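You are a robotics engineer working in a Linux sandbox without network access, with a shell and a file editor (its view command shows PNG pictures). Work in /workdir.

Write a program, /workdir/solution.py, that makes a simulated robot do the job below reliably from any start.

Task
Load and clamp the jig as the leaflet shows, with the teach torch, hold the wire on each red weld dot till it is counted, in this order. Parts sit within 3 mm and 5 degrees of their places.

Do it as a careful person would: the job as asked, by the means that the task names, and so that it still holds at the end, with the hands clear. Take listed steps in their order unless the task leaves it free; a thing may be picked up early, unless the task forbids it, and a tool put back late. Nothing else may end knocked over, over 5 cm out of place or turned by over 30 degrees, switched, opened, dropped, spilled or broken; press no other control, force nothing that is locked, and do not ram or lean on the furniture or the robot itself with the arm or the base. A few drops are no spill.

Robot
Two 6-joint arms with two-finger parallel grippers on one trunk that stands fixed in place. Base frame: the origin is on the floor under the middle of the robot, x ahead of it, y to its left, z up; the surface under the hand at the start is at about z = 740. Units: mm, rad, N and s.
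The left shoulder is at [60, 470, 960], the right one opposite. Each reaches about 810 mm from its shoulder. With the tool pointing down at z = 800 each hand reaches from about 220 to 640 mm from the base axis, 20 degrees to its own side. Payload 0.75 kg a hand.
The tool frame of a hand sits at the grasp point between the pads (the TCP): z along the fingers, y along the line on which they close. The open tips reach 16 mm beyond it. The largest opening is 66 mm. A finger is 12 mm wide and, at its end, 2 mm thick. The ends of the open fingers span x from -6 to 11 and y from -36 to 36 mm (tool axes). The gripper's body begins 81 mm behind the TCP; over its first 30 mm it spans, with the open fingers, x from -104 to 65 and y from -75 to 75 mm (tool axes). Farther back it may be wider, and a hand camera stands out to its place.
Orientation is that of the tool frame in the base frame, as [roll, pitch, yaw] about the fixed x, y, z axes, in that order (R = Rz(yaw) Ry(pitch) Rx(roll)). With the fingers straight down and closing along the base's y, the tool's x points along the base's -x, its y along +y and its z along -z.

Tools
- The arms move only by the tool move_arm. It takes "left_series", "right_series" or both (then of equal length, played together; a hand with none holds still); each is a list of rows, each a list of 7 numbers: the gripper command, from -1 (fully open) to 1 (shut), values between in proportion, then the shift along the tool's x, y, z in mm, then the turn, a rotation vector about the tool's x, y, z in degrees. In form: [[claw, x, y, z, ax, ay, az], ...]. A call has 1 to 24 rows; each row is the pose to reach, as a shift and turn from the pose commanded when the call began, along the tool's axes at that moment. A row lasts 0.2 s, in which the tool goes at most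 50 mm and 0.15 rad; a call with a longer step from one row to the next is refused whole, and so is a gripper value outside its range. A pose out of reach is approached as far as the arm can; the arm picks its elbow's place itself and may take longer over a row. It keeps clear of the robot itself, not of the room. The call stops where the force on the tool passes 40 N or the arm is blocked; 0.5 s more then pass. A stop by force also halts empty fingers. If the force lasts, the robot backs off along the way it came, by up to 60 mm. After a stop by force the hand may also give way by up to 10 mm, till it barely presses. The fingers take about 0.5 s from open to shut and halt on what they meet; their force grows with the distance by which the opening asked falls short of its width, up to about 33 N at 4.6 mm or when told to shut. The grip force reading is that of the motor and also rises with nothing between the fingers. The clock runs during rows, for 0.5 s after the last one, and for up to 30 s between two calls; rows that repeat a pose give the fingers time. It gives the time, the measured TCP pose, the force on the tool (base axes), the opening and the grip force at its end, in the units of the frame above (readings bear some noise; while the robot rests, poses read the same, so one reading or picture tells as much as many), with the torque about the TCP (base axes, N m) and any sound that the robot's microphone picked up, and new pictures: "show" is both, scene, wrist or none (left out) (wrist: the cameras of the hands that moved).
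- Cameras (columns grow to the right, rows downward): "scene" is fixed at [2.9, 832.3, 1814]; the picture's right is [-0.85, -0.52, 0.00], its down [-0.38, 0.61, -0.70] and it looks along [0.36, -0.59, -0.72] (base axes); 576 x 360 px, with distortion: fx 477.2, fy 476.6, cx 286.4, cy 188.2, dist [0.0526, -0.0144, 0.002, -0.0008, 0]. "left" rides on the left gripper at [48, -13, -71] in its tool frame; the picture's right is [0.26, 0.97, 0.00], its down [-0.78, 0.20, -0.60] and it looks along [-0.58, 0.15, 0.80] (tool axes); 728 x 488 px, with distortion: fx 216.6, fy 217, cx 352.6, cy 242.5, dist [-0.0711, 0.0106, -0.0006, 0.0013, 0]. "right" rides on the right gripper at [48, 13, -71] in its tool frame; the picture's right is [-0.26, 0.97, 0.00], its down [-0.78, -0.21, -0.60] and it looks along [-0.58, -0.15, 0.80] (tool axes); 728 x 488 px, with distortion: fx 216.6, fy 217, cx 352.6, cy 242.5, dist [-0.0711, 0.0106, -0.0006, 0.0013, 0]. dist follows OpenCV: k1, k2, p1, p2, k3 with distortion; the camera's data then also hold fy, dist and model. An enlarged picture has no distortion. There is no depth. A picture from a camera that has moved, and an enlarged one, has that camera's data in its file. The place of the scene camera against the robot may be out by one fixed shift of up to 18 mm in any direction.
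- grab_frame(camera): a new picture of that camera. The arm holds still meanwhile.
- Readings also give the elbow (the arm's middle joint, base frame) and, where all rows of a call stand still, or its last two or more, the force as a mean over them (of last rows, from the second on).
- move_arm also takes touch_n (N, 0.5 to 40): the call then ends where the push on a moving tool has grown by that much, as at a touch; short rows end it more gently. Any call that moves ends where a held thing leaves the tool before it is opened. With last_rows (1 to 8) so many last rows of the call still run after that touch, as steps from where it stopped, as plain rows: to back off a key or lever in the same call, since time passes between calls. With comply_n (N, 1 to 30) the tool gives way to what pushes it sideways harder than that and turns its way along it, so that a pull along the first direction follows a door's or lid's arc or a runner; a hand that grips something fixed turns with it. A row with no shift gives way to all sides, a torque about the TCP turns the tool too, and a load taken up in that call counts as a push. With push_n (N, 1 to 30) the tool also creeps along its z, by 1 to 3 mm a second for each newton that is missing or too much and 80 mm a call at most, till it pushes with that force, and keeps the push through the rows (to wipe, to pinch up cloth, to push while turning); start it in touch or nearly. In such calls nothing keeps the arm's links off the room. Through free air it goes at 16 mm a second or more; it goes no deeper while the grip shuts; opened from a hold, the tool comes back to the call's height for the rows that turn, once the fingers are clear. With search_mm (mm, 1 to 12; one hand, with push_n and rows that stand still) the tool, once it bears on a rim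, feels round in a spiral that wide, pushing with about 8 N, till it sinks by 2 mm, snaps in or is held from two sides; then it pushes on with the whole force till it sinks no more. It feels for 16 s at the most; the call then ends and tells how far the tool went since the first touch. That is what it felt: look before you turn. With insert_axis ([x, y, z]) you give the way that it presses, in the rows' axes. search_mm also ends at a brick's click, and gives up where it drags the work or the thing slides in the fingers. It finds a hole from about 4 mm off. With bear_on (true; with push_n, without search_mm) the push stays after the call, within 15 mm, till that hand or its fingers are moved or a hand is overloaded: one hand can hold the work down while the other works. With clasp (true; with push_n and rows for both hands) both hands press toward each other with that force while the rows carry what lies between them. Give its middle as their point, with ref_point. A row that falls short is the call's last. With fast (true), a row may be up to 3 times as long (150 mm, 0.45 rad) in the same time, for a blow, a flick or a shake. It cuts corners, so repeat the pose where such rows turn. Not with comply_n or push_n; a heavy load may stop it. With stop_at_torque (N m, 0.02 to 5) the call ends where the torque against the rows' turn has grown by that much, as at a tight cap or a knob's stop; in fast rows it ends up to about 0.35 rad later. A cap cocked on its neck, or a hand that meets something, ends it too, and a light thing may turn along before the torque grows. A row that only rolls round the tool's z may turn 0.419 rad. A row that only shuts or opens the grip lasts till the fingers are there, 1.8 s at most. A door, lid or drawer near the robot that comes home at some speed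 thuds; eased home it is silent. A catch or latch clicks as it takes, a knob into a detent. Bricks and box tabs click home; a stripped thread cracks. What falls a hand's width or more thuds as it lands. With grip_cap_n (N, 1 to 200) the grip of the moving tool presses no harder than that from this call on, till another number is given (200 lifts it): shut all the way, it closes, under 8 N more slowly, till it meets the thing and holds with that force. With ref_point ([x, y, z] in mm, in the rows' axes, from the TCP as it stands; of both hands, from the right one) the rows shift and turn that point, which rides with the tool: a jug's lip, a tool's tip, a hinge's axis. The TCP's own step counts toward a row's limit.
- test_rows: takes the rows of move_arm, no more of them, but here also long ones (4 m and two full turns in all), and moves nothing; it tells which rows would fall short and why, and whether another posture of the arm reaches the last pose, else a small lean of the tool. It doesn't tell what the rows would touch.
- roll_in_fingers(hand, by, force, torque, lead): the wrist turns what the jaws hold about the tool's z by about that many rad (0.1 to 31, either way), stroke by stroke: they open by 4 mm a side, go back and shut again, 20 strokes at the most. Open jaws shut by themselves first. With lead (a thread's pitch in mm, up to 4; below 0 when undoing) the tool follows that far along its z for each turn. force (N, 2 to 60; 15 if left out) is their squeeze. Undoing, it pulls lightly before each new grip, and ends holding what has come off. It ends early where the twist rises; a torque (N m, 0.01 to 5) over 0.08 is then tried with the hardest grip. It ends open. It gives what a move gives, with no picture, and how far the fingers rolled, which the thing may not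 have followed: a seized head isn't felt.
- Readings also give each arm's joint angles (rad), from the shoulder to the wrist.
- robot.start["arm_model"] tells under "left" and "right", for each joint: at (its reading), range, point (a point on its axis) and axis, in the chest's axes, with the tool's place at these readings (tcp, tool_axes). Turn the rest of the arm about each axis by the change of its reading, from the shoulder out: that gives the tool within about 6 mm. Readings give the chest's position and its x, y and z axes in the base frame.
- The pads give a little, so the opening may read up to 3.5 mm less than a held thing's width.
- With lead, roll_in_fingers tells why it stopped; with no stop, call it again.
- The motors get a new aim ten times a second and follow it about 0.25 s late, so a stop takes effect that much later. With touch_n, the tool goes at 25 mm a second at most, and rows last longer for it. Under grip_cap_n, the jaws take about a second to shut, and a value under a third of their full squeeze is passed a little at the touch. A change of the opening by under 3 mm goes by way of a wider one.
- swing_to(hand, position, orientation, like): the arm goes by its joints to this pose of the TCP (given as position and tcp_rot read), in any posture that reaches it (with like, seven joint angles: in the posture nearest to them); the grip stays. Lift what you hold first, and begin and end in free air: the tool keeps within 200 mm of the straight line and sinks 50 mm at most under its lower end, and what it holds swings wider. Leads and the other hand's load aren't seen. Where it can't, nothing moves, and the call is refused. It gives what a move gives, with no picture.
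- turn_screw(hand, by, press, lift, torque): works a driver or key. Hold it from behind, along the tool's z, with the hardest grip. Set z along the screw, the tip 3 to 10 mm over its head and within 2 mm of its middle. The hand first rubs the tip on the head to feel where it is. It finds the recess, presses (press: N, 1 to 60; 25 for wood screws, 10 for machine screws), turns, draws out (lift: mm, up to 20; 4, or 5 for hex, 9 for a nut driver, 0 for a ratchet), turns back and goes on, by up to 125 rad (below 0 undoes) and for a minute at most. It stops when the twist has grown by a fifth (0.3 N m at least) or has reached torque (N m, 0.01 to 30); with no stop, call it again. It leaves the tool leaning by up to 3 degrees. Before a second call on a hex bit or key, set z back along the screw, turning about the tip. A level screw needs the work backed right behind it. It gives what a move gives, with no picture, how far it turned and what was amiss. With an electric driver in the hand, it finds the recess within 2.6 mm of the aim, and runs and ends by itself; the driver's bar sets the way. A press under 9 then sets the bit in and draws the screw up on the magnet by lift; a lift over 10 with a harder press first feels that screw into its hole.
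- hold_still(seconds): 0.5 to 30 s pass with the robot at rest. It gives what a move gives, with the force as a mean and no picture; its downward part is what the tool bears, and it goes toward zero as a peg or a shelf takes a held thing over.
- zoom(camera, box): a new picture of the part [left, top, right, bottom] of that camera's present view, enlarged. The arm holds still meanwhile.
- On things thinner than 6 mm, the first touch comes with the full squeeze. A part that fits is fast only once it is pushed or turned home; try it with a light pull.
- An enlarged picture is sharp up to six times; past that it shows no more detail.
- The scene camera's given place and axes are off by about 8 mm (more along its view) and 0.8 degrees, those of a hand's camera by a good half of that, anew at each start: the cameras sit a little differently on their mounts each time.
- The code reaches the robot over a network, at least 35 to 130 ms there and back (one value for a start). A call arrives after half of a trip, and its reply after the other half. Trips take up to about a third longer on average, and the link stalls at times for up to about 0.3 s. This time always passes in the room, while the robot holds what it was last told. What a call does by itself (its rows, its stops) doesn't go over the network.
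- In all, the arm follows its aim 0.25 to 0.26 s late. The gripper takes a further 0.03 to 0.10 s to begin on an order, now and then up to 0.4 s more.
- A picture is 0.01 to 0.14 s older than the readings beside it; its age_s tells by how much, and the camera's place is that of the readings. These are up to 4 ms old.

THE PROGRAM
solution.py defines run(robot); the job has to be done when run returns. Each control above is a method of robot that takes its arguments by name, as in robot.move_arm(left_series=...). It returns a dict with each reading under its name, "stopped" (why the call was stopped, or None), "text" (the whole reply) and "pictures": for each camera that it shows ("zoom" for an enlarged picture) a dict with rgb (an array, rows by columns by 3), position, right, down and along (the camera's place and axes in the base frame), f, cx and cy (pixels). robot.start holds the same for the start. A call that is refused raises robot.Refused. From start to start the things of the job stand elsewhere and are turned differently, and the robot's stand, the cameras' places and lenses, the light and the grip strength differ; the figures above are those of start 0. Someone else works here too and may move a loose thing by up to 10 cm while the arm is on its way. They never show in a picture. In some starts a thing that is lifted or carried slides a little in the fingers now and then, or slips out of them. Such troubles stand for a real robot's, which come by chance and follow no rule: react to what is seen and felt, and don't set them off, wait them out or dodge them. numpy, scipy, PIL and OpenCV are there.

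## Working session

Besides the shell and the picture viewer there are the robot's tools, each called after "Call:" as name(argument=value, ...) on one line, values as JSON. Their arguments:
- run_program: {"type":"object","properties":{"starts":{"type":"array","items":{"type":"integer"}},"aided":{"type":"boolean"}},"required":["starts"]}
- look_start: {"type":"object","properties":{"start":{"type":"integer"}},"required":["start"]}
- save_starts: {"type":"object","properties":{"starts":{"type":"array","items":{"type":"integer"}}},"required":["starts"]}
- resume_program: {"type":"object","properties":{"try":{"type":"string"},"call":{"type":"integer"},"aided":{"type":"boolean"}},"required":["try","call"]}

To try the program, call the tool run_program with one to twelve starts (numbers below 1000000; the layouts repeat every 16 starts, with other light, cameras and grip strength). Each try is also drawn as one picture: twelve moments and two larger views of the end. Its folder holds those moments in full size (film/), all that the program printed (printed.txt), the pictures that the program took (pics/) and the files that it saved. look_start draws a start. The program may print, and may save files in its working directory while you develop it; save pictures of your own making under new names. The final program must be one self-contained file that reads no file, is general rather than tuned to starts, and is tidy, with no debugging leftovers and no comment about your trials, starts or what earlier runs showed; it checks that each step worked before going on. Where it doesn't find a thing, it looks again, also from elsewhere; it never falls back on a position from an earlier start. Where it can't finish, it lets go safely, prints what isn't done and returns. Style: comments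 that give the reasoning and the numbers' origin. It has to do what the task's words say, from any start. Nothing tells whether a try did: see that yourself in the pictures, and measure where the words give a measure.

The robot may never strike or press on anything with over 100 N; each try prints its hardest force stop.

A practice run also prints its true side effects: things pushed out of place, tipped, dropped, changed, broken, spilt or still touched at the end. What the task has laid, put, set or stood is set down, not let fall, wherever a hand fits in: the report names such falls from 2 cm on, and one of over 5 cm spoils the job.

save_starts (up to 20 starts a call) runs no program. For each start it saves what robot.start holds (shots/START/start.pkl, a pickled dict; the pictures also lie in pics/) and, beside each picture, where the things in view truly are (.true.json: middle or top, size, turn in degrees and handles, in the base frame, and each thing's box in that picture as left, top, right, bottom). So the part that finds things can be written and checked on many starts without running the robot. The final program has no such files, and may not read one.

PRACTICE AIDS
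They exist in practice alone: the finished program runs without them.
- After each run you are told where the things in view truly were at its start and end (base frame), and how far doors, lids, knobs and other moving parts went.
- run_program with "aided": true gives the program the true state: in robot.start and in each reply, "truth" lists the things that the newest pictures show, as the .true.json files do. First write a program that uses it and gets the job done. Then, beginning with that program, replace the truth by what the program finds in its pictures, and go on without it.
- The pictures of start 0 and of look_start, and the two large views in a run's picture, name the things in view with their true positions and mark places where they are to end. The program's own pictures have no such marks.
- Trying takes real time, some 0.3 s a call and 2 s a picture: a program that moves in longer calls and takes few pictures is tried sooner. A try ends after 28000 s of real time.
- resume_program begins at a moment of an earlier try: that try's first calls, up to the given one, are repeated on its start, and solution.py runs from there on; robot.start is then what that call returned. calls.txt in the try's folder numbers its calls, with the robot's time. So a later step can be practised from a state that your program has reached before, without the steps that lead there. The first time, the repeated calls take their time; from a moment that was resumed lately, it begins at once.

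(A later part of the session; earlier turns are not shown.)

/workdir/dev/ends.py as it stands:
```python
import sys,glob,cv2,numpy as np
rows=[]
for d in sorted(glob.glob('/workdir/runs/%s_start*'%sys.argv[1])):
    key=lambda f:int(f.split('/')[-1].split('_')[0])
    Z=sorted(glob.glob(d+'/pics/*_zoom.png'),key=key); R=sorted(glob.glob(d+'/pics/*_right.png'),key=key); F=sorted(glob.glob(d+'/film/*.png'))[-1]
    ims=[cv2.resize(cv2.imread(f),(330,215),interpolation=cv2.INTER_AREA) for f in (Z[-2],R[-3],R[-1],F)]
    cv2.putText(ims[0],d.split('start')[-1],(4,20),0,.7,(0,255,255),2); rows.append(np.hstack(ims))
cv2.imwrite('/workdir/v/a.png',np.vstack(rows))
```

Call:
run_program(starts=[208,117,201], aided=true)

```text
start 208: the program ran to its end; ended at 242 s after 103 calls; force stops 0; side effects: none; picture: runs/028_start208/film.png
truly, at the start (base frame, mm): long frame rail middle [646.0, 216.0, 752.0], turned -90.0 degrees; long frame rail middle [463.0, 341.0, 752.0], turned -78.0 degrees; marked cross tube middle [348.0, 248.0, 752.0], turned 48.0 degrees; plain cross tube middle [373.0, 371.0, 752.0], turned 76.0 degrees; marked cross tube middle [570.0, 405.0, 752.0], turned -43.0 degrees; weld bush middle [405.0, -86.0, 774.0], turned 90.0 degrees; weld bush middle [453.0, -456.0, 758.0], turned 53.0 degrees; weld bush middle [427.0, -127.0, 774.0], turned -12.0 degrees; weld bush middle [310.0, -319.0, 758.0], turned 92.0 degrees; locating pin middle [517.0, -456.0, 769.0], turned -117.0 degrees; locating pin middle [664.0, -200.0, 769.0], turned -30.0 degrees; locating pin middle [511.0, -237.0, 769.0], turned -41.0 degrees; teach torch middle [495.0, -385.0, 816.0], turned -180.0 degrees; small weld jig middle [480.0, -40.0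, 770.0], turned -90.0 degrees; first jig toggle clamp middle [358.0, 2.0, 795.0], turned to 100.0 degrees (shut 0.0, open 100.0); second jig toggle clamp middle [358.0, -82.0, 795.0], turned to 100.0 degrees (shut 0.0, open 100.0)
truly, at the end (base frame, mm): long frame rail middle [646.0, 216.0, 752.0], turned -90.0 degrees; long frame rail middle [463.0, 341.0, 752.0], turned -78.0 degrees; marked cross tube middle [348.0, 248.0, 752.0], turned 48.0 degrees; plain cross tube middle [373.0, 371.0, 752.0], turned 76.0 degrees; marked cross tube middle [570.0, 405.0, 752.0], turned -43.0 degrees; weld bush middle [405.0, -86.0, 774.0], turned 90.0 degrees; weld bush middle [453.0, -456.0, 758.0], turned 53.0 degrees; weld bush middle [427.0, -127.0, 774.0], turned -12.0 degrees; weld bush middle [310.0, -319.0, 758.0], turned 92.0 degrees; locating pin middle [517.0, -456.0, 769.0], turned -117.0 degrees; locating pin middle [664.0, -200.0, 769.0], turned -30.0 degrees; locating pin middle [511.0, -237.0, 769.0], turned -41.0 degrees; teach torch middle [495.0, -385.0, 816.0], turned -180.0 degrees; small weld jig middle [480.0, -40.0, 770.0], turned -90.0 degrees; second jig toggle clamp middle [358.0, -82.0, 795.0], turned to 100.0 degrees (shut 0.0, open 100.0); first jig toggle clamp middle [358.0, 2.0, 795.0], turned to 100.0 degrees (shut 0.0, open 100.0)
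truly, parts that move: first jig toggle clamp turns from 0 (shut) to 100 (open) degrees: 100 at the start, 100 to 100 on the way, 100 at the end; second jig toggle clamp turns from 0 (shut) to 100 (open) degrees: 100 at the start, 100 to 100 on the way, 100 at the end; third jig toggle clamp turns from 0 (shut) to 100 (open) degrees: 100 at the start, 100 to 100 on the way, 100 at the end
   32.   68.  -17.   58. -117.] 47.0
 looked right [ 42.  34.  58.  13.  72. 140.] 66.8
posture 0 [array([-80., -16., 115.,  -0.,  80.,   0.]), array([ 80., -16., 115.,  -0.,  80.,   0.])] None
posture 0 [array([-80., -16., 115.,  -0.,  80.,   0.]), array([ 80., -16., 115.,  -0.,  80.,   0.])] None
posture 0 [array([-80., -16., 115.,  -0.,  80.,   0.]), array([ 80., -16., 115.,  -0.,  80.,   0.])] None
posture 1 [array([ -0., -52., 145.,   1.,  45.,  -1.]), array([ -0., -52., 145.,   0.,  45.,  -0.])] 0.81
posture 1 [array([ -0., -52., 145.,   1.,  45.,  -1.]), array([ -0., -52., 145.,   0.,  45.,  -0.])] None
posture 1 [array([ -0., -52., 145.,   1.,  45.,  -1.]), array([ -0., -52., 145.,   0.,  45.,  -0.])] None
posture 2 [array([ 40., -52., 145.,   1.,  45.,  -1.]), array([-40., -52., 145.,   0.,  45.,  -1.])] 0.85
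FOUND [472.1 -35. ] [222.2 278.1 740.6]
 looked left [ -46.   32.   69.  -17.   58. -117.] 124.6
 looked right [ 42.  35.  58.  13.  72. 140.] 144.1
posture 0 [array([-80., -16., 115.,   0.,  80.,   0.]), array([ 80., -16., 115.,  -0.,  80.,   0.])] None
posture 0 [array([-80., -16., 115.,   0.,  80.,   0.]), array([ 80., -16., 115.,  -0.,  80.,   0.])] None
posture 0 [array([-80., -16., 115.,   0.,  80.,   0.]), array([ 80., -16., 115.,  -0.,  80.,   0.])] None
posture 1 [array([ -1., -51., 145.,   1.,  45.,  -0.]), array([ -0., -52., 146.,   0.,  45.,  -1.])] 0.82
posture 1 [array([ -1., -51., 145.,   1.,  45.,  -0.]), array([ -0., -52., 146.,   0.,  45.,  -1.])] None
posture 1 [array([ -1., -51., 145.,   1.,  45.,  -0.]), array([ -0., -52., 146.,   0.,  45.,  -1.])] None
posture 2 [array([ 40., -52., 145.,   1.,  45.,  -1.]), array([-40., -52., 145.,  -0.,  45.,   0.])] 0.86
posture 2 [array([ 40., -52., 145.,   1.,  45.,  -1.]), array([-40., -52., 145.,  -0.,  45.,   0.])] None
posture 2 [array([ 40., -52., 145.,   1.,  45.,  -1.]), array([-40., -52., 145.,  -0.,  45.,   0.])] None
posture 3 [array([  0., -15., 115.,  -0.,  80.,   0.]), array([ -0., -15., 115.,  -0.,  80.,   0.])] 0.57
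posture 3 [array([  0., -15., 115.,  -0.,  80.,   0.]), array([ -0., -15., 115.,  -0.,  80.,   0.])] None
posture 3 [array([  0., -15., 115.,  -0.,  80.,   0.]), array([ -0., -15., 115.,  -0.,  80.,   0.])] 0.56
posture 4 [array([-40., -15., 115.,  -0.,  80.,   0.]), array([ 40., -15., 115.,  -0.,  80.,   0.])] 0.57
FOUND [472.2 -34.5] [221.  278.7 741.2]
 looked left [-41.  39.  56. -24.  72. -94.] 215.8
 looked right [ 42.  34.  58.  13.  72. 140.] 232.0

start 117: the program ran to its end; ended at 223 s after 104 calls; force stops 0; side effects: none; picture: runs/028_start117/film.png
truly, at the start (base frame, mm): long frame rail middle [457.0, 127.0, 752.0], turned -6.0 degrees; long frame rail middle [390.0, 187.0, 752.0], turned -1.0 degrees; marked cross tube middle [479.0, 287.0, 752.0], turned -15.0 degrees; plain cross tube middle [324.0, 325.0, 752.0], turned -16.0 degrees; marked cross tube middle [618.0, 257.0, 752.0], turned -77.0 degrees; weld bush middle [536.0, -473.0, 758.0], turned 7.0 degrees; weld bush middle [339.0, 20.0, 774.0], turned 135.0 degrees; weld bush middle [365.0, -236.0, 774.0], turned 65.0 degrees; weld bush middle [298.0, -196.0, 758.0], turned 173.0 degrees; locating pin middle [638.0, -309.0, 769.0], turned 20.0 degrees; locating pin middle [335.0, -541.0, 769.0], turned 180.0 degrees; locating pin middle [611.0, 21.0, 769.0], turned -156.0 degrees; teach torch middle [445.0, -435.0, 816.0], turned -180.0 degrees; small weld jig middle [430.0, -90.0, 770.0], turned -90.0 degrees; first jig toggle clamp middle [308.0, -48.0, 795.0], turned to 100.0 degrees (shut 0.0, open 100.0); second jig toggle clamp middle [308.0, -132.0, 795.0], turned to 100.0 degrees (shut 0.0, open 100.0)
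truly, at the end (base frame, mm): long frame rail middle [457.0, 127.0, 752.0], turned -6.0 degrees; long frame rail middle [390.0, 187.0, 752.0], turned -1.0 degrees; marked cross tube middle [479.0, 287.0, 752.0], turned -15.0 degrees; plain cross tube middle [324.0, 325.0, 752.0], turned -16.0 degrees; marked cross tube middle [618.0, 257.0, 752.0], turned -77.0 degrees; weld bush middle [536.0, -473.0, 758.0], turned 7.0 degrees; weld bush middle [339.0, 20.0, 774.0], turned 135.0 degrees; weld bush middle [365.0, -236.0, 774.0], turned 65.0 degrees; weld bush middle [298.0, -196.0, 758.0], turned 173.0 degrees; locating pin middle [638.0, -309.0, 769.0], turned 20.0 degrees; locating pin middle [335.0, -541.0, 769.0], turned 180.0 degrees; locating pin middle [611.0, 21.0, 769.0], turned -156.0 degrees; teach torch middle [445.0, -435.0, 816.0], turned -180.0 degrees; small weld jig middle [430.0, -90.0, 770.0], turned -90.0 degrees; second jig toggle clamp middle [308.0, -132.0, 795.0], turned to 100.0 degrees (shut 0.0, open 100.0); first jig toggle clamp middle [308.0, -48.0, 795.0], turned to 100.0 degrees (shut 0.0, open 100.0)
truly, parts that move: first jig toggle clamp turns from 0 (shut) to 100 (open) degrees: 100 at the start, 100 to 100 on the way, 100 at the end; second jig toggle clamp turns from 0 (shut) to 100 (open) degrees: 100 at the start, 100 to 100 on the way, 100 at the end; fourth jig toggle clamp turns from 0 (shut) to 100 (open) degrees: 100 at the start, 100 to 100 on the way, 100 at the end; third jig toggle clamp turns from 0 (shut) to 100 (open) degrees: 100 at the start, 100 to 100 on the way, 100 at the end
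ed left [ -54.   35.   61.  -13.   59. -128.] 47.0
 looked right [36. 34. 59. 20. 89. 85.] 62.7
posture 0 [array([-80., -16., 115.,   0.,  80.,   0.]), array([ 80., -16., 115.,  -0.,  80.,   0.])] 0.58
posture 0 [array([-80., -16., 115.,   0.,  80.,   0.]), array([ 80., -16., 115.,  -0.,  80.,   0.])] None
posture 0 [array([-80., -16., 115.,   0.,  80.,   0.]), array([ 80., -16., 115.,  -0.,  80.,   0.])] None
posture 1 [array([ -0., -52., 145.,   0.,  45.,  -0.]), array([ -0., -52., 145.,   0.,  45.,  -0.])] 0.89
posture 1 [array([ -0., -52., 145.,   0.,  45.,  -0.]), array([ -0., -52., 145.,   0.,  45.,  -0.])] None
posture 1 [array([ -0., -52., 145.,   0.,  45.,  -0.]), array([ -0., -52., 145.,   0.,  45.,  -0.])] 0.89
posture 2 [array([ 40., -51., 145.,   0.,  45.,  -0.]), array([-41., -52., 145.,   1.,  45.,  -1.])] 0.9
FOUND [430.9 -92.8] [260.3 191.5 741.9]
 looked left [ -54.   35.   61.  -13.   59. -127.] 117.0
 looked right [36. 34. 59. 20. 89. 85.] 132.7
posture 0 [array([-80., -16., 115.,  -0.,  80.,  -0.]), array([ 80., -16., 115.,  -0.,  80.,   0.])] 0.58
posture 0 [array([-80., -16., 115.,  -0.,  80.,  -0.]), array([ 80., -16., 115.,  -0.,  80.,   0.])] None
posture 0 [array([-80., -16., 115.,  -0.,  80.,  -0.]), array([ 80., -16., 115.,  -0.,  80.,   0.])] None
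posture 1 [array([ -1., -52., 145.,   1.,  45.,  -1.]), array([  0., -52., 145.,  -0.,  45.,  -0.])] 0.89
posture 1 [array([ -1., -52., 145.,   1.,  45.,  -1.]), array([  0., -52., 145.,  -0.,  45.,  -0.])] None
posture 1 [array([ -1., -52., 145.,   1.,  45.,  -1.]), array([  0., -52., 145.,  -0.,  45.,  -0.])] 0.89
posture 2 [array([ 40., -51., 145.,   0.,  45.,  -0.]), array([-40., -52., 145.,  -0.,  45.,  -0.])] 0.9
posture 2 [array([ 40., -51., 145.,   0.,  45.,  -0.]), array([-40., -52., 145.,  -0.,  45.,  -0.])] None
posture 2 [array([ 40., -51., 145.,   0.,  45.,  -0.]), array([-40., -52., 145.,  -0.,  45.,  -0.])] 0.89
posture 3 [array([  0., -15., 115.,  -0.,  80.,   1.]), array([ -0., -15., 115.,  -0.,  80.,   0.])] 0.87
posture 3 [array([  0., -15., 115.,  -0.,  80.,   1.]), array([ -0., -15., 115.,  -0.,  80.,   0.])] None
posture 3 [array([  0., -15., 115.,  -0.,  80.,   1.]), array([ -0., -15., 115.,  -0.,  80.,   0.])] None
posture 4 [array([-40., -15., 115.,  -0.,  80.,   1.]), array([ 40., -15., 115.,  -0.,  80.,  -0.])] 0.75
FOUND [429.9 -93.2] [261.6 190.5 740.6]
 looked left [ -54.   36.   60.  -13.   60. -128.] 201.4
 looked right [36. 33. 60. 20. 89. 85.] 217.8

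start 201: the program ran to its end; ended at 231 s after 103 calls; force stops 0; side effects: none; picture: runs/028_start201/film.png
truly, at the start (base frame, mm): long frame rail middle [319.0, -128.0, 752.0], turned 95.0 degrees; long frame rail middle [405.0, 316.0, 752.0], turned -139.0 degrees; plain cross tube middle [609.0, 252.0, 752.0], turned -130.0 degrees; marked cross tube middle [383.0, 74.0, 752.0], turned 17.0 degrees; weld bush middle [492.0, -128.0, 774.0], turned -113.0 degrees; weld bush middle [383.0, -218.0, 774.0], turned -131.0 degrees; weld bush middle [684.0, -224.0, 758.0], turned -121.0 degrees; weld bush middle [333.0, -302.0, 758.0], turned -15.0 degrees; locating pin middle [643.0, -78.0, 769.0], turned 149.0 degrees; locating pin middle [621.0, -244.0, 769.0], turned 50.0 degrees; locating pin middle [539.0, -330.0, 769.0], turned -98.0 degrees; teach torch middle [495.0, -485.0, 816.0], turned -180.0 degrees; small weld jig middle [480.0, -140.0, 770.0], turned -90.0 degrees; second jig toggle clamp middle [358.0, -182.0, 795.0], turned to 99.6 degrees (shut 0.0, open 100.0); first jig toggle clamp middle [358.0, -98.0, 795.0], turned to 99.6 degrees (shut 0.0, open 100.0); fourth jig toggle clamp middle [602.0, -182.0, 795.0], turned to 100.0 degrees (shut 0.0, open 100.0)
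truly, at the end (base frame, mm): long frame rail middle [319.0, -128.0, 752.0], turned 95.0 degrees; long frame rail middle [405.0, 316.0, 752.0], turned -139.0 degrees; marked cross tube middle [627.0, 55.0, 752.0], turned 100.0 degrees; plain cross tube middle [609.0, 252.0, 752.0], turned -130.0 degrees; marked cross tube middle [383.0, 74.0, 752.0], turned 17.0 degrees; weld bush middle [492.0, -128.0, 774.0], turned -113.0 degrees; weld bush middle [383.0, -218.0, 774.0], turned -131.0 degrees; weld bush middle [684.0, -224.0, 758.0], turned -121.0 degrees; weld bush middle [333.0, -302.0, 758.0], turned -15.0 degrees; locating pin middle [643.0, -78.0, 769.0], turned 149.0 degrees; locating pin middle [621.0, -244.0, 769.0], turned 50.0 degrees; locating pin middle [539.0, -330.0, 769.0], turned -98.0 degrees; teach torch middle [495.0, -485.0, 816.0], turned -180.0 degrees; small weld jig middle [480.0, -140.0, 770.0], turned -90.0 degrees; second jig toggle clamp middle [358.0, -182.0, 795.0], turned to 99.6 degrees (shut 0.0, open 100.0); first jig toggle clamp middle [358.0, -98.0, 795.0], turned to 99.6 degrees (shut 0.0, open 100.0)
truly, parts that move: second jig toggle clamp turns from 0 (shut) to 100 (open) degrees: 99.6 at the start, 99.6 to 99.6 on the way, 99.6 at the end; first jig toggle clamp turns from 0 (shut) to 100 (open) degrees: 99.6 at the start, 99.6 to 99.6 on the way, 99.6 at the end; fourth jig toggle clamp turns from 0 (shut) to 100 (open) degrees: 100 at the start, 100 to 100 on the way, 100 at the end; third jig toggle clamp turns from 0 (shut) to 100 (open) degrees: 100 at the start, 100 to 100 on the way, 100 at the end
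]
 looked left [-44.  41.  57. -31.  57. -90.] 49.4
 looked right [ 30.  32.  62.  19.  79. 108.] 64.4
posture 0 [array([-80., -16., 115.,  -0.,  80.,   0.]), array([ 80., -16., 115.,   0.,  80.,   0.])] 0.83
posture 0 [array([-80., -16., 115.,  -0.,  80.,   0.]), array([ 80., -16., 115.,   0.,  80.,   0.])] 0.84
posture 0 [array([-80., -16., 115.,  -0.,  80.,   0.]), array([ 80., -16., 115.,   0.,  80.,   0.])] 0.84
posture 1 [array([ -0., -52., 146.,   0.,  45.,  -0.]), array([  0., -51., 145.,   0.,  45.,   0.])] 0.54
posture 1 [array([ -0., -52., 146.,   0.,  45.,  -0.]), array([  0., -51., 145.,   0.,  45.,   0.])] None
posture 1 [array([ -0., -52., 146.,   0.,  45.,  -0.]), array([  0., -51., 145.,   0.,  45.,   0.])] None
posture 2 [array([ 40., -52., 145.,   0.,  45.,  -0.]), array([-40., -51., 145.,   0.,  45.,  -0.])] 0.55
FOUND [ 491.1 -124.9] [226.6 224.7 740.8]
 looked left [-44.  40.  59. -31.  57. -88.] 120.8
 looked right [30. 35. 57. 19. 85. 98.] 136.2
posture 0 [array([-80., -16., 115.,   0.,  80.,  -0.]), array([ 80., -16., 115.,  -0.,  80.,   0.])] 0.83
posture 0 [array([-80., -16., 115.,   0.,  80.,  -0.]), array([ 80., -16., 115.,  -0.,  80.,   0.])] 0.83
posture 0 [array([-80., -16., 115.,   0.,  80.,  -0.]), array([ 80., -16., 115.,  -0.,  80.,   0.])] 0.84
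posture 1 [array([  0., -52., 145.,  -0.,  45.,   0.]), array([  0., -51., 145.,   0.,  45.,  -1.])] 0.53
posture 1 [array([  0., -52., 145.,  -0.,  45.,   0.]), array([  0., -51., 145.,   0.,  45.,  -1.])] None
posture 1 [array([  0., -52., 145.,  -0.,  45.,   0.]), array([  0., -51., 145.,   0.,  45.,  -1.])] None
posture 2 [array([ 40., -52., 145.,  -0.,  45.,   1.]), array([-39., -51., 145.,  -1.,  45.,   1.])] 0.56
posture 2 [array([ 40., -52., 145.,  -0.,  45.,   1.]), array([-39., -51., 145.,  -1.,  45.,   1.])] 0.6
posture 2 [array([ 40., -52., 145.,  -0.,  45.,   1.]), array([-39., -51., 145.,  -1.,  45.,   1.])] None
posture 3 [array([  0., -15., 115.,   0.,  80.,   0.]), array([ -0., -15., 115.,   0.,  80.,  -0.])] 0.68
posture 3 [array([  0., -15., 115.,   0.,  80.,   0.]), array([ -0., -15., 115.,   0.,  80.,  -0.])] None
posture 3 [array([  0., -15., 115.,   0.,  80.,   0.]), array([ -0., -15., 115.,   0.,  80.,  -0.])] None
posture 4 [array([-40., -14., 114.,  -0.,  80.,   0.]), array([ 40., -15., 115.,  -0.,  80.,   0.])] 0.78
FOUND [ 491.3 -125.4] [225.9 223.9 741.3]
 looked left [-44.  41.  58. -31.  57. -89.] 206.7
 looked right [29. 35. 57. 20. 85. 99.] 221.9
```

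```bash
cd /workdir/dev; ./build; cd ..; cp solution.py solution_029.py; diff solution_025.py solution.py; python -m pyflakes solution.py 2>&1 | head; ls runs | sed 's/.*start//' | sort -n | uniq | tr '\n' ' '
```

```text
1404a1405
> LEAN_BACK = np.array([0, -35, 30, 0, -35, 0])  # lowers a parked forearm, which may hide the jig from behind
1448c1449
<         for inward in (1, 0, 0.5):
---
>         for inward, back in ((1, 0), (0, 1), (-0.5, 1), (0, 0), (0.5, 0)):
1450c1451
<                 waist, *folded = PARKED[arm.name]
---
>                 waist, *folded = PARKED[arm.name] + back * LEAN_BACK
1457c1458,1460
<                 if locate_camera(close, self.loose(), sigmas(10, 10, 12, 0.8, 0.8, 0.8)):
---
>                 located = locate_camera(close, self.loose(), sigmas(10, 10, 12, 0.8, 0.8, 0.8))
>                 self.scene.pose = close.pose
>                 if located and self.find_leaflet():
1460d1462
<                     self.scene.pose = close.pose
1463,1464d1464
<                     self.leaflet.put(measure(self.scene, LEAFLET, self.leaflet.pose, [], self.leaflet.pose,
<                                              sigmas(20, 30, 2, 0.3, 0.5, 4)).pose)
1466c1466,1475
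<         raise Trouble('the scene camera does not show the jig')
---
>         raise Trouble('the scene camera does not show the jig and the leaflet')
> 
>     def find_leaflet(self):
>         """Place the leaflet, which the hands have to keep off. False if the scene picture does not show it."""
>         guesses = shift(*combinations((-25, 0, 25), (-60, -20, 20, 60))) @ self.leaflet.pose
>         fit = max((measure(self.scene, LEAFLET, pose, [], pose, sigmas(10, 15, 2, 0.3, 0.5, 4)) for pose in guesses),
>                   key=lambda fit: fit.evidence)
>         if fit.share > 0.5:
>             self.leaflet.put(fit.pose)
>         return fit.share > 0.5
1736c1745,1746
<     grasp(arm, tool, move.width, obstacles)
---
>     # Fingers that come at a bar as if it lay rolled have to get past its corners as well.
>     grasp(arm, tool, move.width, cell.obstacles() if part.kind in BARS else obstacles)
python3.13: No module named pyflakes
0 1 2 3 5 6 7 9 10 11 13 14 15 16 25 26 27 29 101 102 103 105 106 107 109 110 111 113 114 115 116 117 121 122 126 128 129 130 131 132 133 134 136 137 138 139 140 141 142 143 145 147 149 151 154 160 161 164 166 169 171 172 173 200 201 202 203 204 205 206 207 208 209 210 212 213 214 
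```

Call:
run_program(starts=[211,215,217,222,224,226])

```text
start 211: the program ran to its end; ended at 1388 s after 759 calls; force stops 0; side effects: none; picture: runs/029_start211/film.png
truly, at the start (base frame, mm): long frame rail middle [478.0, 220.0, 752.0], turned 1.0 degrees; long frame rail middle [649.0, 78.0, 752.0], turned 85.0 degrees; marked cross tube middle [450.0, 322.0, 752.0], turned 172.0 degrees; plain cross tube middle [524.0, 406.0, 752.0], turned 10.0 degrees; marked cross tube middle [638.0, 299.0, 752.0], turned -105.0 degrees; weld bush middle [331.0, -41.0, 758.0], turned 7.0 degrees; weld bush middle [455.0, -100.0, 774.0], turned -39.0 degrees; weld bush middle [527.0, -467.0, 758.0], turned 97.0 degrees; weld bush middle [298.0, -308.0, 758.0], turned -150.0 degrees; locating pin middle [492.0, -236.0, 769.0], turned -47.0 degrees; locating pin middle [420.0, -238.0, 769.0], turned -172.0 degrees; locating pin middle [667.0, -105.0, 769.0], turned -78.0 degrees; teach torch middle [495.0, -385.0, 816.0], turned -180.0 degrees; small weld jig middle [480.0, -40.0, 770.0], turned -90.0 degrees; first jig toggle clamp middle [358.0, 2.0, 795.0], turned to 100.0 degrees (shut 0.0, open 100.0); second jig toggle clamp middle [358.0, -82.0, 795.0], turned to 100.0 degrees (shut 0.0, open 100.0)
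truly, at the end (base frame, mm): long frame rail middle [423.0, -40.0, 768.0], turned -90.0 degrees; long frame rail middle [538.0, -41.0, 768.0], turned 90.0 degrees; marked cross tube middle [480.0, 78.0, 768.0], turned 0.0 degrees; plain cross tube middle [480.0, -40.0, 768.0], turned 180.0 degrees; marked cross tube middle [480.0, -158.0, 768.0], turned 0.0 degrees; weld bush middle [422.0, 42.0, 775.0], turned 62.0 degrees; weld bush middle [538.0, 41.0, 775.0], turned 8.0 degrees; weld bush middle [423.0, -122.0, 775.0], turned -172.0 degrees; weld bush middle [537.0, -122.0, 775.0], turned 9.0 degrees; locating pin middle [480.0, -40.0, 773.0], turned 123.0 degrees; locating pin middle [480.0, -158.0, 773.0], turned 125.0 degrees; locating pin middle [480.0, 78.0, 773.0], turned -41.0 degrees; teach torch middle [493.0, -386.0, 816.0], turned -179.0 degrees; small weld jig middle [480.0, -40.0, 770.0], turned -90.0 degrees; second jig toggle clamp middle [389.0, -82.0, 815.0], turned to -0.0 degrees (shut 0.0, open 100.0); first jig toggle clamp middle [389.0, 2.0, 815.0], turned to -0.0 degrees (shut 0.0, open 100.0)
truly, parts that move: first jig toggle clamp turns from 0 (shut) to 100 (open) degrees: 100 at the start, -0 to 100 on the way, -0 at the end; second jig toggle clamp turns from 0 (shut) to 100 (open) degrees: 100 at the start, -0 to 100 on the way, -0 at the end; fourth jig toggle clamp turns from 0 (shut) to 100 (open) degrees: 100 at the start, 0 to 100 on the way, 0 at the end; third jig toggle clamp turns from 0 (shut) to 100 (open) degrees: 99.8 at the start, -0 to 100 on the way, -0 at the end
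Trying again: the bush is not where it was.
The jig is loaded and clamped, and all four dots are counted.

start 215: the program ran to its end; ended at 1119 s after 661 calls; force stops 0; side effects: none; picture: runs/029_start215/film.png
truly, at the start (base frame, mm): long frame rail middle [523.0, 281.0, 752.0], turned -5.0 degrees; long frame rail middle [476.0, 385.0, 752.0], turned -5.0 degrees; marked cross tube middle [301.0, 87.0, 752.0], turned 87.0 degrees; plain cross tube middle [452.0, 528.0, 752.0], turned 41.0 degrees; marked cross tube middle [315.0, 483.0, 752.0], turned 60.0 degrees; weld bush middle [471.0, 24.0, 774.0], turned -49.0 degrees; weld bush middle [557.0, 23.0, 774.0], turned -48.0 degrees; weld bush middle [345.0, -67.0, 758.0], turned 138.0 degrees; weld bush middle [685.0, -157.0, 758.0], turned -85.0 degrees; locating pin middle [620.0, 67.0, 769.0], turned 155.0 degrees; locating pin middle [610.0, -235.0, 769.0], turned 28.0 degrees; locating pin middle [296.0, -104.0, 769.0], turned 81.0 degrees; teach torch middle [495.0, -285.0, 816.0], turned -180.0 degrees; small weld jig middle [480.0, 60.0, 770.0], turned -90.0 degrees; second jig toggle clamp middle [358.0, 18.0, 795.0], turned to 100.0 degrees (shut 0.0, open 100.0); first jig toggle clamp middle [358.0, 102.0, 795.0], turned to 100.0 degrees (shut 0.0, open 100.0)
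truly, at the end (base frame, mm): long frame rail middle [537.0, 59.0, 768.0], turned -90.0 degrees; long frame rail middle [422.0, 60.0, 768.0], turned 90.0 degrees; marked cross tube middle [480.0, 178.0, 768.0], turned 180.0 degrees; plain cross tube middle [480.0, 60.0, 768.0], turned -180.0 degrees; marked cross tube middle [480.0, -58.0, 768.0], turned -180.0 degrees; weld bush middle [423.0, 141.0, 775.0], turned -157.0 degrees; weld bush middle [537.0, 142.0, 775.0], turned -34.0 degrees; weld bush middle [422.0, -22.0, 775.0], turned 146.0 degrees; weld bush middle [537.0, -23.0, 775.0], turned -82.0 degrees; locating pin middle [480.0, 178.0, 773.0], turned 91.0 degrees; locating pin middle [480.0, -58.0, 773.0], turned -171.0 degrees; locating pin middle [480.0, 60.0, 773.0], turned 58.0 degrees; teach torch middle [497.0, -284.0, 816.0], turned -180.0 degrees; small weld jig middle [480.0, 60.0, 770.0], turned -90.0 degrees; first jig toggle clamp middle [389.0, 102.0, 815.0], turned to -0.0 degrees (shut 0.0, open 100.0); second jig toggle clamp middle [389.0, 18.0, 815.0], turned to -0.0 degrees (shut 0.0, open 100.0)
truly, parts that move: second jig toggle clamp turns from 0 (shut) to 100 (open) degrees: 100 at the start, -0 to 100 on the way, -0 at the end; first jig toggle clamp turns from 0 (shut) to 100 (open) degrees: 100 at the start, -0 to 100 on the way, -0 at the end; third jig toggle clamp turns from 0 (shut) to 100 (open) degrees: 100 at the start, -0 to 100 on the way, -0 at the end; fourth jig toggle clamp turns from 0 (shut) to 100 (open) degrees: 100 at the start, -0 to 100 on the way, -0 at the end
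Trying again: the plain tube slipped out of the fingers.
The jig is loaded and clamped, and all four dots are counted.

start 217: the program ran to its end; ended at 1073 s after 634 calls; force stops 0; side effects: none; picture: runs/029_start217/film.png
truly, at the start (base frame, mm): long frame rail middle [319.0, -128.0, 752.0], turned 95.0 degrees; long frame rail middle [405.0, 316.0, 752.0], turned -139.0 degrees; marked cross tube middle [627.0, 55.0, 752.0], turned 100.0 degrees; plain cross tube middle [609.0, 253.0, 752.0], turned -130.0 degrees; marked cross tube middle [383.0, 74.0, 752.0], turned 17.0 degrees; weld bush middle [492.0, -128.0, 774.0], turned -112.0 degrees; weld bush middle [383.0, -218.0, 774.0], turned -131.0 degrees; weld bush middle [684.0, -224.0, 758.0], turned -121.0 degrees; weld bush middle [333.0, -302.0, 758.0], turned -15.0 degrees; locating pin middle [643.0, -77.0, 769.0], turned 149.0 degrees; locating pin middle [621.0, -244.0, 769.0], turned 50.0 degrees; locating pin middle [539.0, -329.0, 769.0], turned -98.0 degrees; teach torch middle [495.0, -485.0, 816.0], turned -180.0 degrees; small weld jig middle [480.0, -140.0, 770.0], turned -90.0 degrees; first jig toggle clamp middle [358.0, -98.0, 795.0], turned to 99.6 degrees (shut 0.0, open 100.0); second jig toggle clamp middle [358.0, -182.0, 795.0], turned to 99.6 degrees (shut 0.0, open 100.0)
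truly, at the end (base frame, mm): long frame rail middle [538.0, -140.0, 768.0], turned 90.0 degrees; long frame rail middle [423.0, -140.0, 768.0], turned -90.0 degrees; marked cross tube middle [480.0, -258.0, 768.0], turned 0.0 degrees; plain cross tube middle [480.0, -139.0, 768.0], turned 0.0 degrees; marked cross tube middle [480.0, -22.0, 768.0], turned 0.0 degrees; weld bush middle [422.0, -58.0, 775.0], turned 113.0 degrees; weld bush middle [537.0, -222.0, 775.0], turned 97.0 degrees; weld bush middle [538.0, -58.0, 775.0], turned -60.0 degrees; weld bush middle [423.0, -222.0, 775.0], turned 5.0 degrees; locating pin middle [480.0, -22.0, 773.0], turned -148.0 degrees; locating pin middle [480.0, -140.0, 773.0], turned 112.0 degrees; locating pin middle [480.0, -257.0, 773.0], turned -163.0 degrees; teach torch middle [496.0, -486.0, 816.0], turned -178.0 degrees; small weld jig middle [480.0, -140.0, 770.0], turned -90.0 degrees; second jig toggle clamp middle [389.0, -182.0, 815.0], turned to -0.0 degrees (shut 0.0, open 100.0); first jig toggle clamp middle [389.0, -98.0, 815.0], turned to -0.0 degrees (shut 0.0, open 100.0)
truly, parts that move: first jig toggle clamp turns from 0 (shut) to 100 (open) degrees: 99.6 at the start, -0 to 100 on the way, -0 at the end; second jig toggle clamp turns from 0 (shut) to 100 (open) degrees: 99.6 at the start, 0 to 100 on the way, -0 at the end; fourth jig toggle clamp turns from 0 (shut) to 100 (open) degrees: 100 at the start, -0 to 100 on the way, -0 at the end; third jig toggle clamp turns from 0 (shut) to 100 (open) degrees: 100 at the start, -0 to 100 on the way, -0 at the end
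The jig is loaded and clamped, and all four dots are counted.

start 222: the program ran to its end; ended at 1188 s after 652 calls; force stops 0; side effects: none; picture: runs/029_start222/film.png
truly, at the start (base frame, mm): long frame rail middle [580.0, 461.0, 752.0], turned -163.0 degrees; long frame rail middle [548.0, 321.0, 752.0], turned 171.0 degrees; marked cross tube middle [386.0, 470.0, 752.0], turned 135.0 degrees; plain cross tube middle [310.0, 194.0, 752.0], turned -56.0 degrees; marked cross tube middle [359.0, 325.0, 752.0], turned -140.0 degrees; weld bush middle [516.0, 53.0, 774.0], turned -45.0 degrees; weld bush middle [344.0, -77.0, 758.0], turned -180.0 degrees; weld bush middle [325.0, 49.0, 758.0], turned -48.0 degrees; weld bush middle [590.0, 67.0, 774.0], turned 61.0 degrees; locating pin middle [325.0, -234.0, 769.0], turned 102.0 degrees; locating pin middle [579.0, -389.0, 769.0], turned -24.0 degrees; locating pin middle [666.0, -41.0, 769.0], turned -123.0 degrees; teach torch middle [495.0, -285.0, 816.0], turned -180.0 degrees; small weld jig middle [480.0, 60.0, 770.0], turned -90.0 degrees; second jig toggle clamp middle [358.0, 18.0, 795.0], turned to 100.0 degrees (shut 0.0, open 100.0); first jig toggle clamp middle [358.0, 102.0, 795.0], turned to 100.0 degrees (shut 0.0, open 100.0)
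truly, at the end (base frame, mm): long frame rail middle [422.0, 61.0, 768.0], turned 90.0 degrees; long frame rail middle [537.0, 59.0, 768.0], turned 90.0 degrees; marked cross tube middle [480.0, -58.0, 768.0], turned 0.0 degrees; plain cross tube middle [480.0, 60.0, 768.0], turned 180.0 degrees; marked cross tube middle [480.0, 177.0, 768.0], turned -180.0 degrees; weld bush middle [422.0, -21.0, 775.0], turned 0.0 degrees; weld bush middle [537.0, -22.0, 775.0], turned -150.0 degrees; weld bush middle [422.0, 143.0, 775.0], turned -172.0 degrees; weld bush middle [537.0, 142.0, 775.0], turned 84.0 degrees; locating pin middle [480.0, 60.0, 773.0], turned -115.0 degrees; locating pin middle [480.0, -58.0, 773.0], turned -29.0 degrees; locating pin middle [480.0, 178.0, 773.0], turned 95.0 degrees; teach torch middle [495.0, -285.0, 816.0], turned -179.0 degrees; small weld jig middle [480.0, 60.0, 770.0], turned -90.0 degrees; first jig toggle clamp middle [389.0, 102.0, 815.0], turned to -0.0 degrees (shut 0.0, open 100.0); second jig toggle clamp middle [389.0, 18.0, 815.0], turned to -0.0 degrees (shut 0.0, open 100.0)
truly, parts that move: second jig toggle clamp turns from 0 (shut) to 100 (open) degrees: 100 at the start, -0 to 100 on the way, -0 at the end; first jig toggle clamp turns from 0 (shut) to 100 (open) degrees: 100 at the start, -0 to 100 on the way, -0 at the end; third jig toggle clamp turns from 0 (shut) to 100 (open) degrees: 100 at the start, -0 to 100 on the way, -0 at the end; fourth jig toggle clamp turns from 0 (shut) to 100 (open) degrees: 100 at the start, -0 to 100 on the way, -0 at the end
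Trying again: the marked tube is not where it was.
The jig is loaded and clamped, and all four dots are counted.

start 224: the program ran to its end; ended at 1189 s after 679 calls; force stops 0; side effects: none; picture: runs/029_start224/film.png
truly, at the start (base frame, mm): long frame rail middle [646.0, 216.0, 752.0], turned -90.0 degrees; long frame rail middle [463.0, 341.0, 752.0], turned -78.0 degrees; marked cross tube middle [348.0, 248.0, 752.0], turned 48.0 degrees; plain cross tube middle [373.0, 371.0, 752.0], turned 76.0 degrees; marked cross tube middle [570.0, 405.0, 752.0], turned -43.0 degrees; weld bush middle [405.0, -86.0, 774.0], turned 90.0 degrees; weld bush middle [453.0, -456.0, 758.0], turned 53.0 degrees; weld bush middle [427.0, -127.0, 774.0], turned -12.0 degrees; weld bush middle [310.0, -319.0, 758.0], turned 92.0 degrees; locating pin middle [517.0, -456.0, 769.0], turned -117.0 degrees; locating pin middle [511.0, -237.0, 769.0], turned -41.0 degrees; teach torch middle [495.0, -385.0, 816.0], turned -180.0 degrees; small weld jig middle [480.0, -40.0, 770.0], turned -90.0 degrees; first jig toggle clamp middle [358.0, 2.0, 795.0], turned to 100.0 degrees (shut 0.0, open 100.0); second jig toggle clamp middle [358.0, -82.0, 795.0], turned to 100.0 degrees (shut 0.0, open 100.0); third jig toggle clamp middle [602.0, 2.0, 795.0], turned to 100.0 degrees (shut 0.0, open 100.0)
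truly, at the end (base frame, mm): long frame rail middle [538.0, -40.0, 768.0], turned -90.0 degrees; long frame rail middle [422.0, -40.0, 768.0], turned -90.0 degrees; marked cross tube middle [480.0, 77.0, 768.0], turned 180.0 degrees; plain cross tube middle [480.0, -41.0, 768.0], turned -180.0 degrees; marked cross tube middle [480.0, -158.0, 768.0], turned 180.0 degrees; weld bush middle [422.0, 42.0, 775.0], turned -49.0 degrees; weld bush middle [422.0, -122.0, 775.0], turned 126.0 degrees; weld bush middle [537.0, 42.0, 775.0], turned 89.0 degrees; weld bush middle [538.0, -121.0, 775.0], turned -139.0 degrees; locating pin middle [480.0, -158.0, 773.0], turned 60.0 degrees; locating pin middle [480.0, -40.0, 773.0], turned 64.0 degrees; locating pin middle [480.0, 77.0, 773.0], turned 102.0 degrees; teach torch middle [495.0, -385.0, 816.0], turned -179.0 degrees; small weld jig middle [480.0, -40.0, 770.0], turned -90.0 degrees; second jig toggle clamp middle [389.0, -82.0, 815.0], turned to -0.0 degrees (shut 0.0, open 100.0); first jig toggle clamp middle [389.0, 2.0, 815.0], turned to -0.0 degrees (shut 0.0, open 100.0)
truly, parts that move: first jig toggle clamp turns from 0 (shut) to 100 (open) degrees: 100 at the start, -0 to 100 on the way, -0 at the end; second jig toggle clamp turns from 0 (shut) to 100 (open) degrees: 100 at the start, -0 to 100 on the way, -0 at the end; third jig toggle clamp turns from 0 (shut) to 100 (open) degrees: 100 at the start, -0 to 100 on the way, -0 at the end; fourth jig toggle clamp turns from 0 (shut) to 100 (open) degrees: 100 at the start, -0 to 100 on the way, -0 at the end
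Trying again: the marked tube is not where it was.
The jig is loaded and clamped, and all four dots are counted.

start 226: the program ran to its end; ended at 1277 s after 674 calls; force stops 0; side effects: none; picture: runs/029_start226/film.png
truly, at the start (base frame, mm): long frame rail middle [468.0, 173.0, 752.0], turned 3.0 degrees; long frame rail middle [475.0, 224.0, 752.0], turned -1.0 degrees; marked cross tube middle [340.0, 368.0, 752.0], turned -144.0 degrees; plain cross tube middle [568.0, 362.0, 752.0], turned -30.0 degrees; marked cross tube middle [678.0, 225.0, 752.0], turned 72.0 degrees; weld bush middle [543.0, -77.0, 774.0], turned 95.0 degrees; weld bush middle [646.0, -129.0, 758.0], turned 176.0 degrees; weld bush middle [307.0, -133.0, 758.0], turned -107.0 degrees; weld bush middle [500.0, -323.0, 749.0], turned 161.0 degrees; locating pin middle [673.0, -173.0, 769.0], turned 103.0 degrees; locating pin middle [328.0, -434.0, 769.0], turned -172.0 degrees; teach torch middle [495.0, -385.0, 816.0], turned -180.0 degrees; small weld jig middle [480.0, -40.0, 770.0], turned -90.0 degrees; first jig toggle clamp middle [358.0, 2.0, 795.0], turned to 100.0 degrees (shut 0.0, open 100.0); second jig toggle clamp middle [358.0, -82.0, 795.0], turned to 100.0 degrees (shut 0.0, open 100.0); third jig toggle clamp middle [602.0, 2.0, 795.0], turned to 100.0 degrees (shut 0.0, open 100.0)
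truly, at the end (base frame, mm): long frame rail middle [537.0, -40.0, 768.0], turned -90.0 degrees; long frame rail middle [423.0, -39.0, 768.0], turned -90.0 degrees; marked cross tube middle [480.0, -158.0, 768.0], turned 0.0 degrees; plain cross tube middle [480.0, -39.0, 768.0], turned 180.0 degrees; marked cross tube middle [480.0, 78.0, 768.0], turned -180.0 degrees; weld bush middle [537.0, -122.0, 775.0], turned 87.0 degrees; weld bush middle [538.0, 42.0, 775.0], turned 143.0 degrees; weld bush middle [422.0, 42.0, 775.0], turned 164.0 degrees; weld bush middle [423.0, -121.0, 775.0], turned -2.0 degrees; locating pin middle [480.0, 78.0, 773.0], turned 122.0 degrees; locating pin middle [480.0, -158.0, 773.0], turned -64.0 degrees; locating pin middle [480.0, -40.0, 773.0], turned 98.0 degrees; teach torch middle [496.0, -383.0, 817.0], turned -180.0 degrees; small weld jig middle [480.0, -40.0, 770.0], turned -90.0 degrees; second jig toggle clamp middle [389.0, -82.0, 815.0], turned to 0.0 degrees (shut 0.0, open 100.0); first jig toggle clamp middle [389.0, 2.0, 815.0], turned to -0.0 degrees (shut 0.0, open 100.0)
truly, parts that move: first jig toggle clamp turns from 0 (shut) to 100 (open) degrees: 100 at the start, -0 to 100 on the way, -0 at the end; second jig toggle clamp turns from 0 (shut) to 100 (open) degrees: 100 at the start, -0 to 100 on the way, 0 at the end; third jig toggle clamp turns from 0 (shut) to 100 (open) degrees: 100 at the start, -0 to 100 on the way, -0 at the end; fourth jig toggle clamp turns from 0 (shut) to 100 (open) degrees: 100 at the start, -0 to 100 on the way, -0 at the end
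The jig is loaded and clamped, and all four dots are counted.
```

```bash
cd /workdir/dev; export OMP_NUM_THREADS=1 OPENBLAS_NUM_THREADS=1; python ends.py 029
```

```text
(no output)
```

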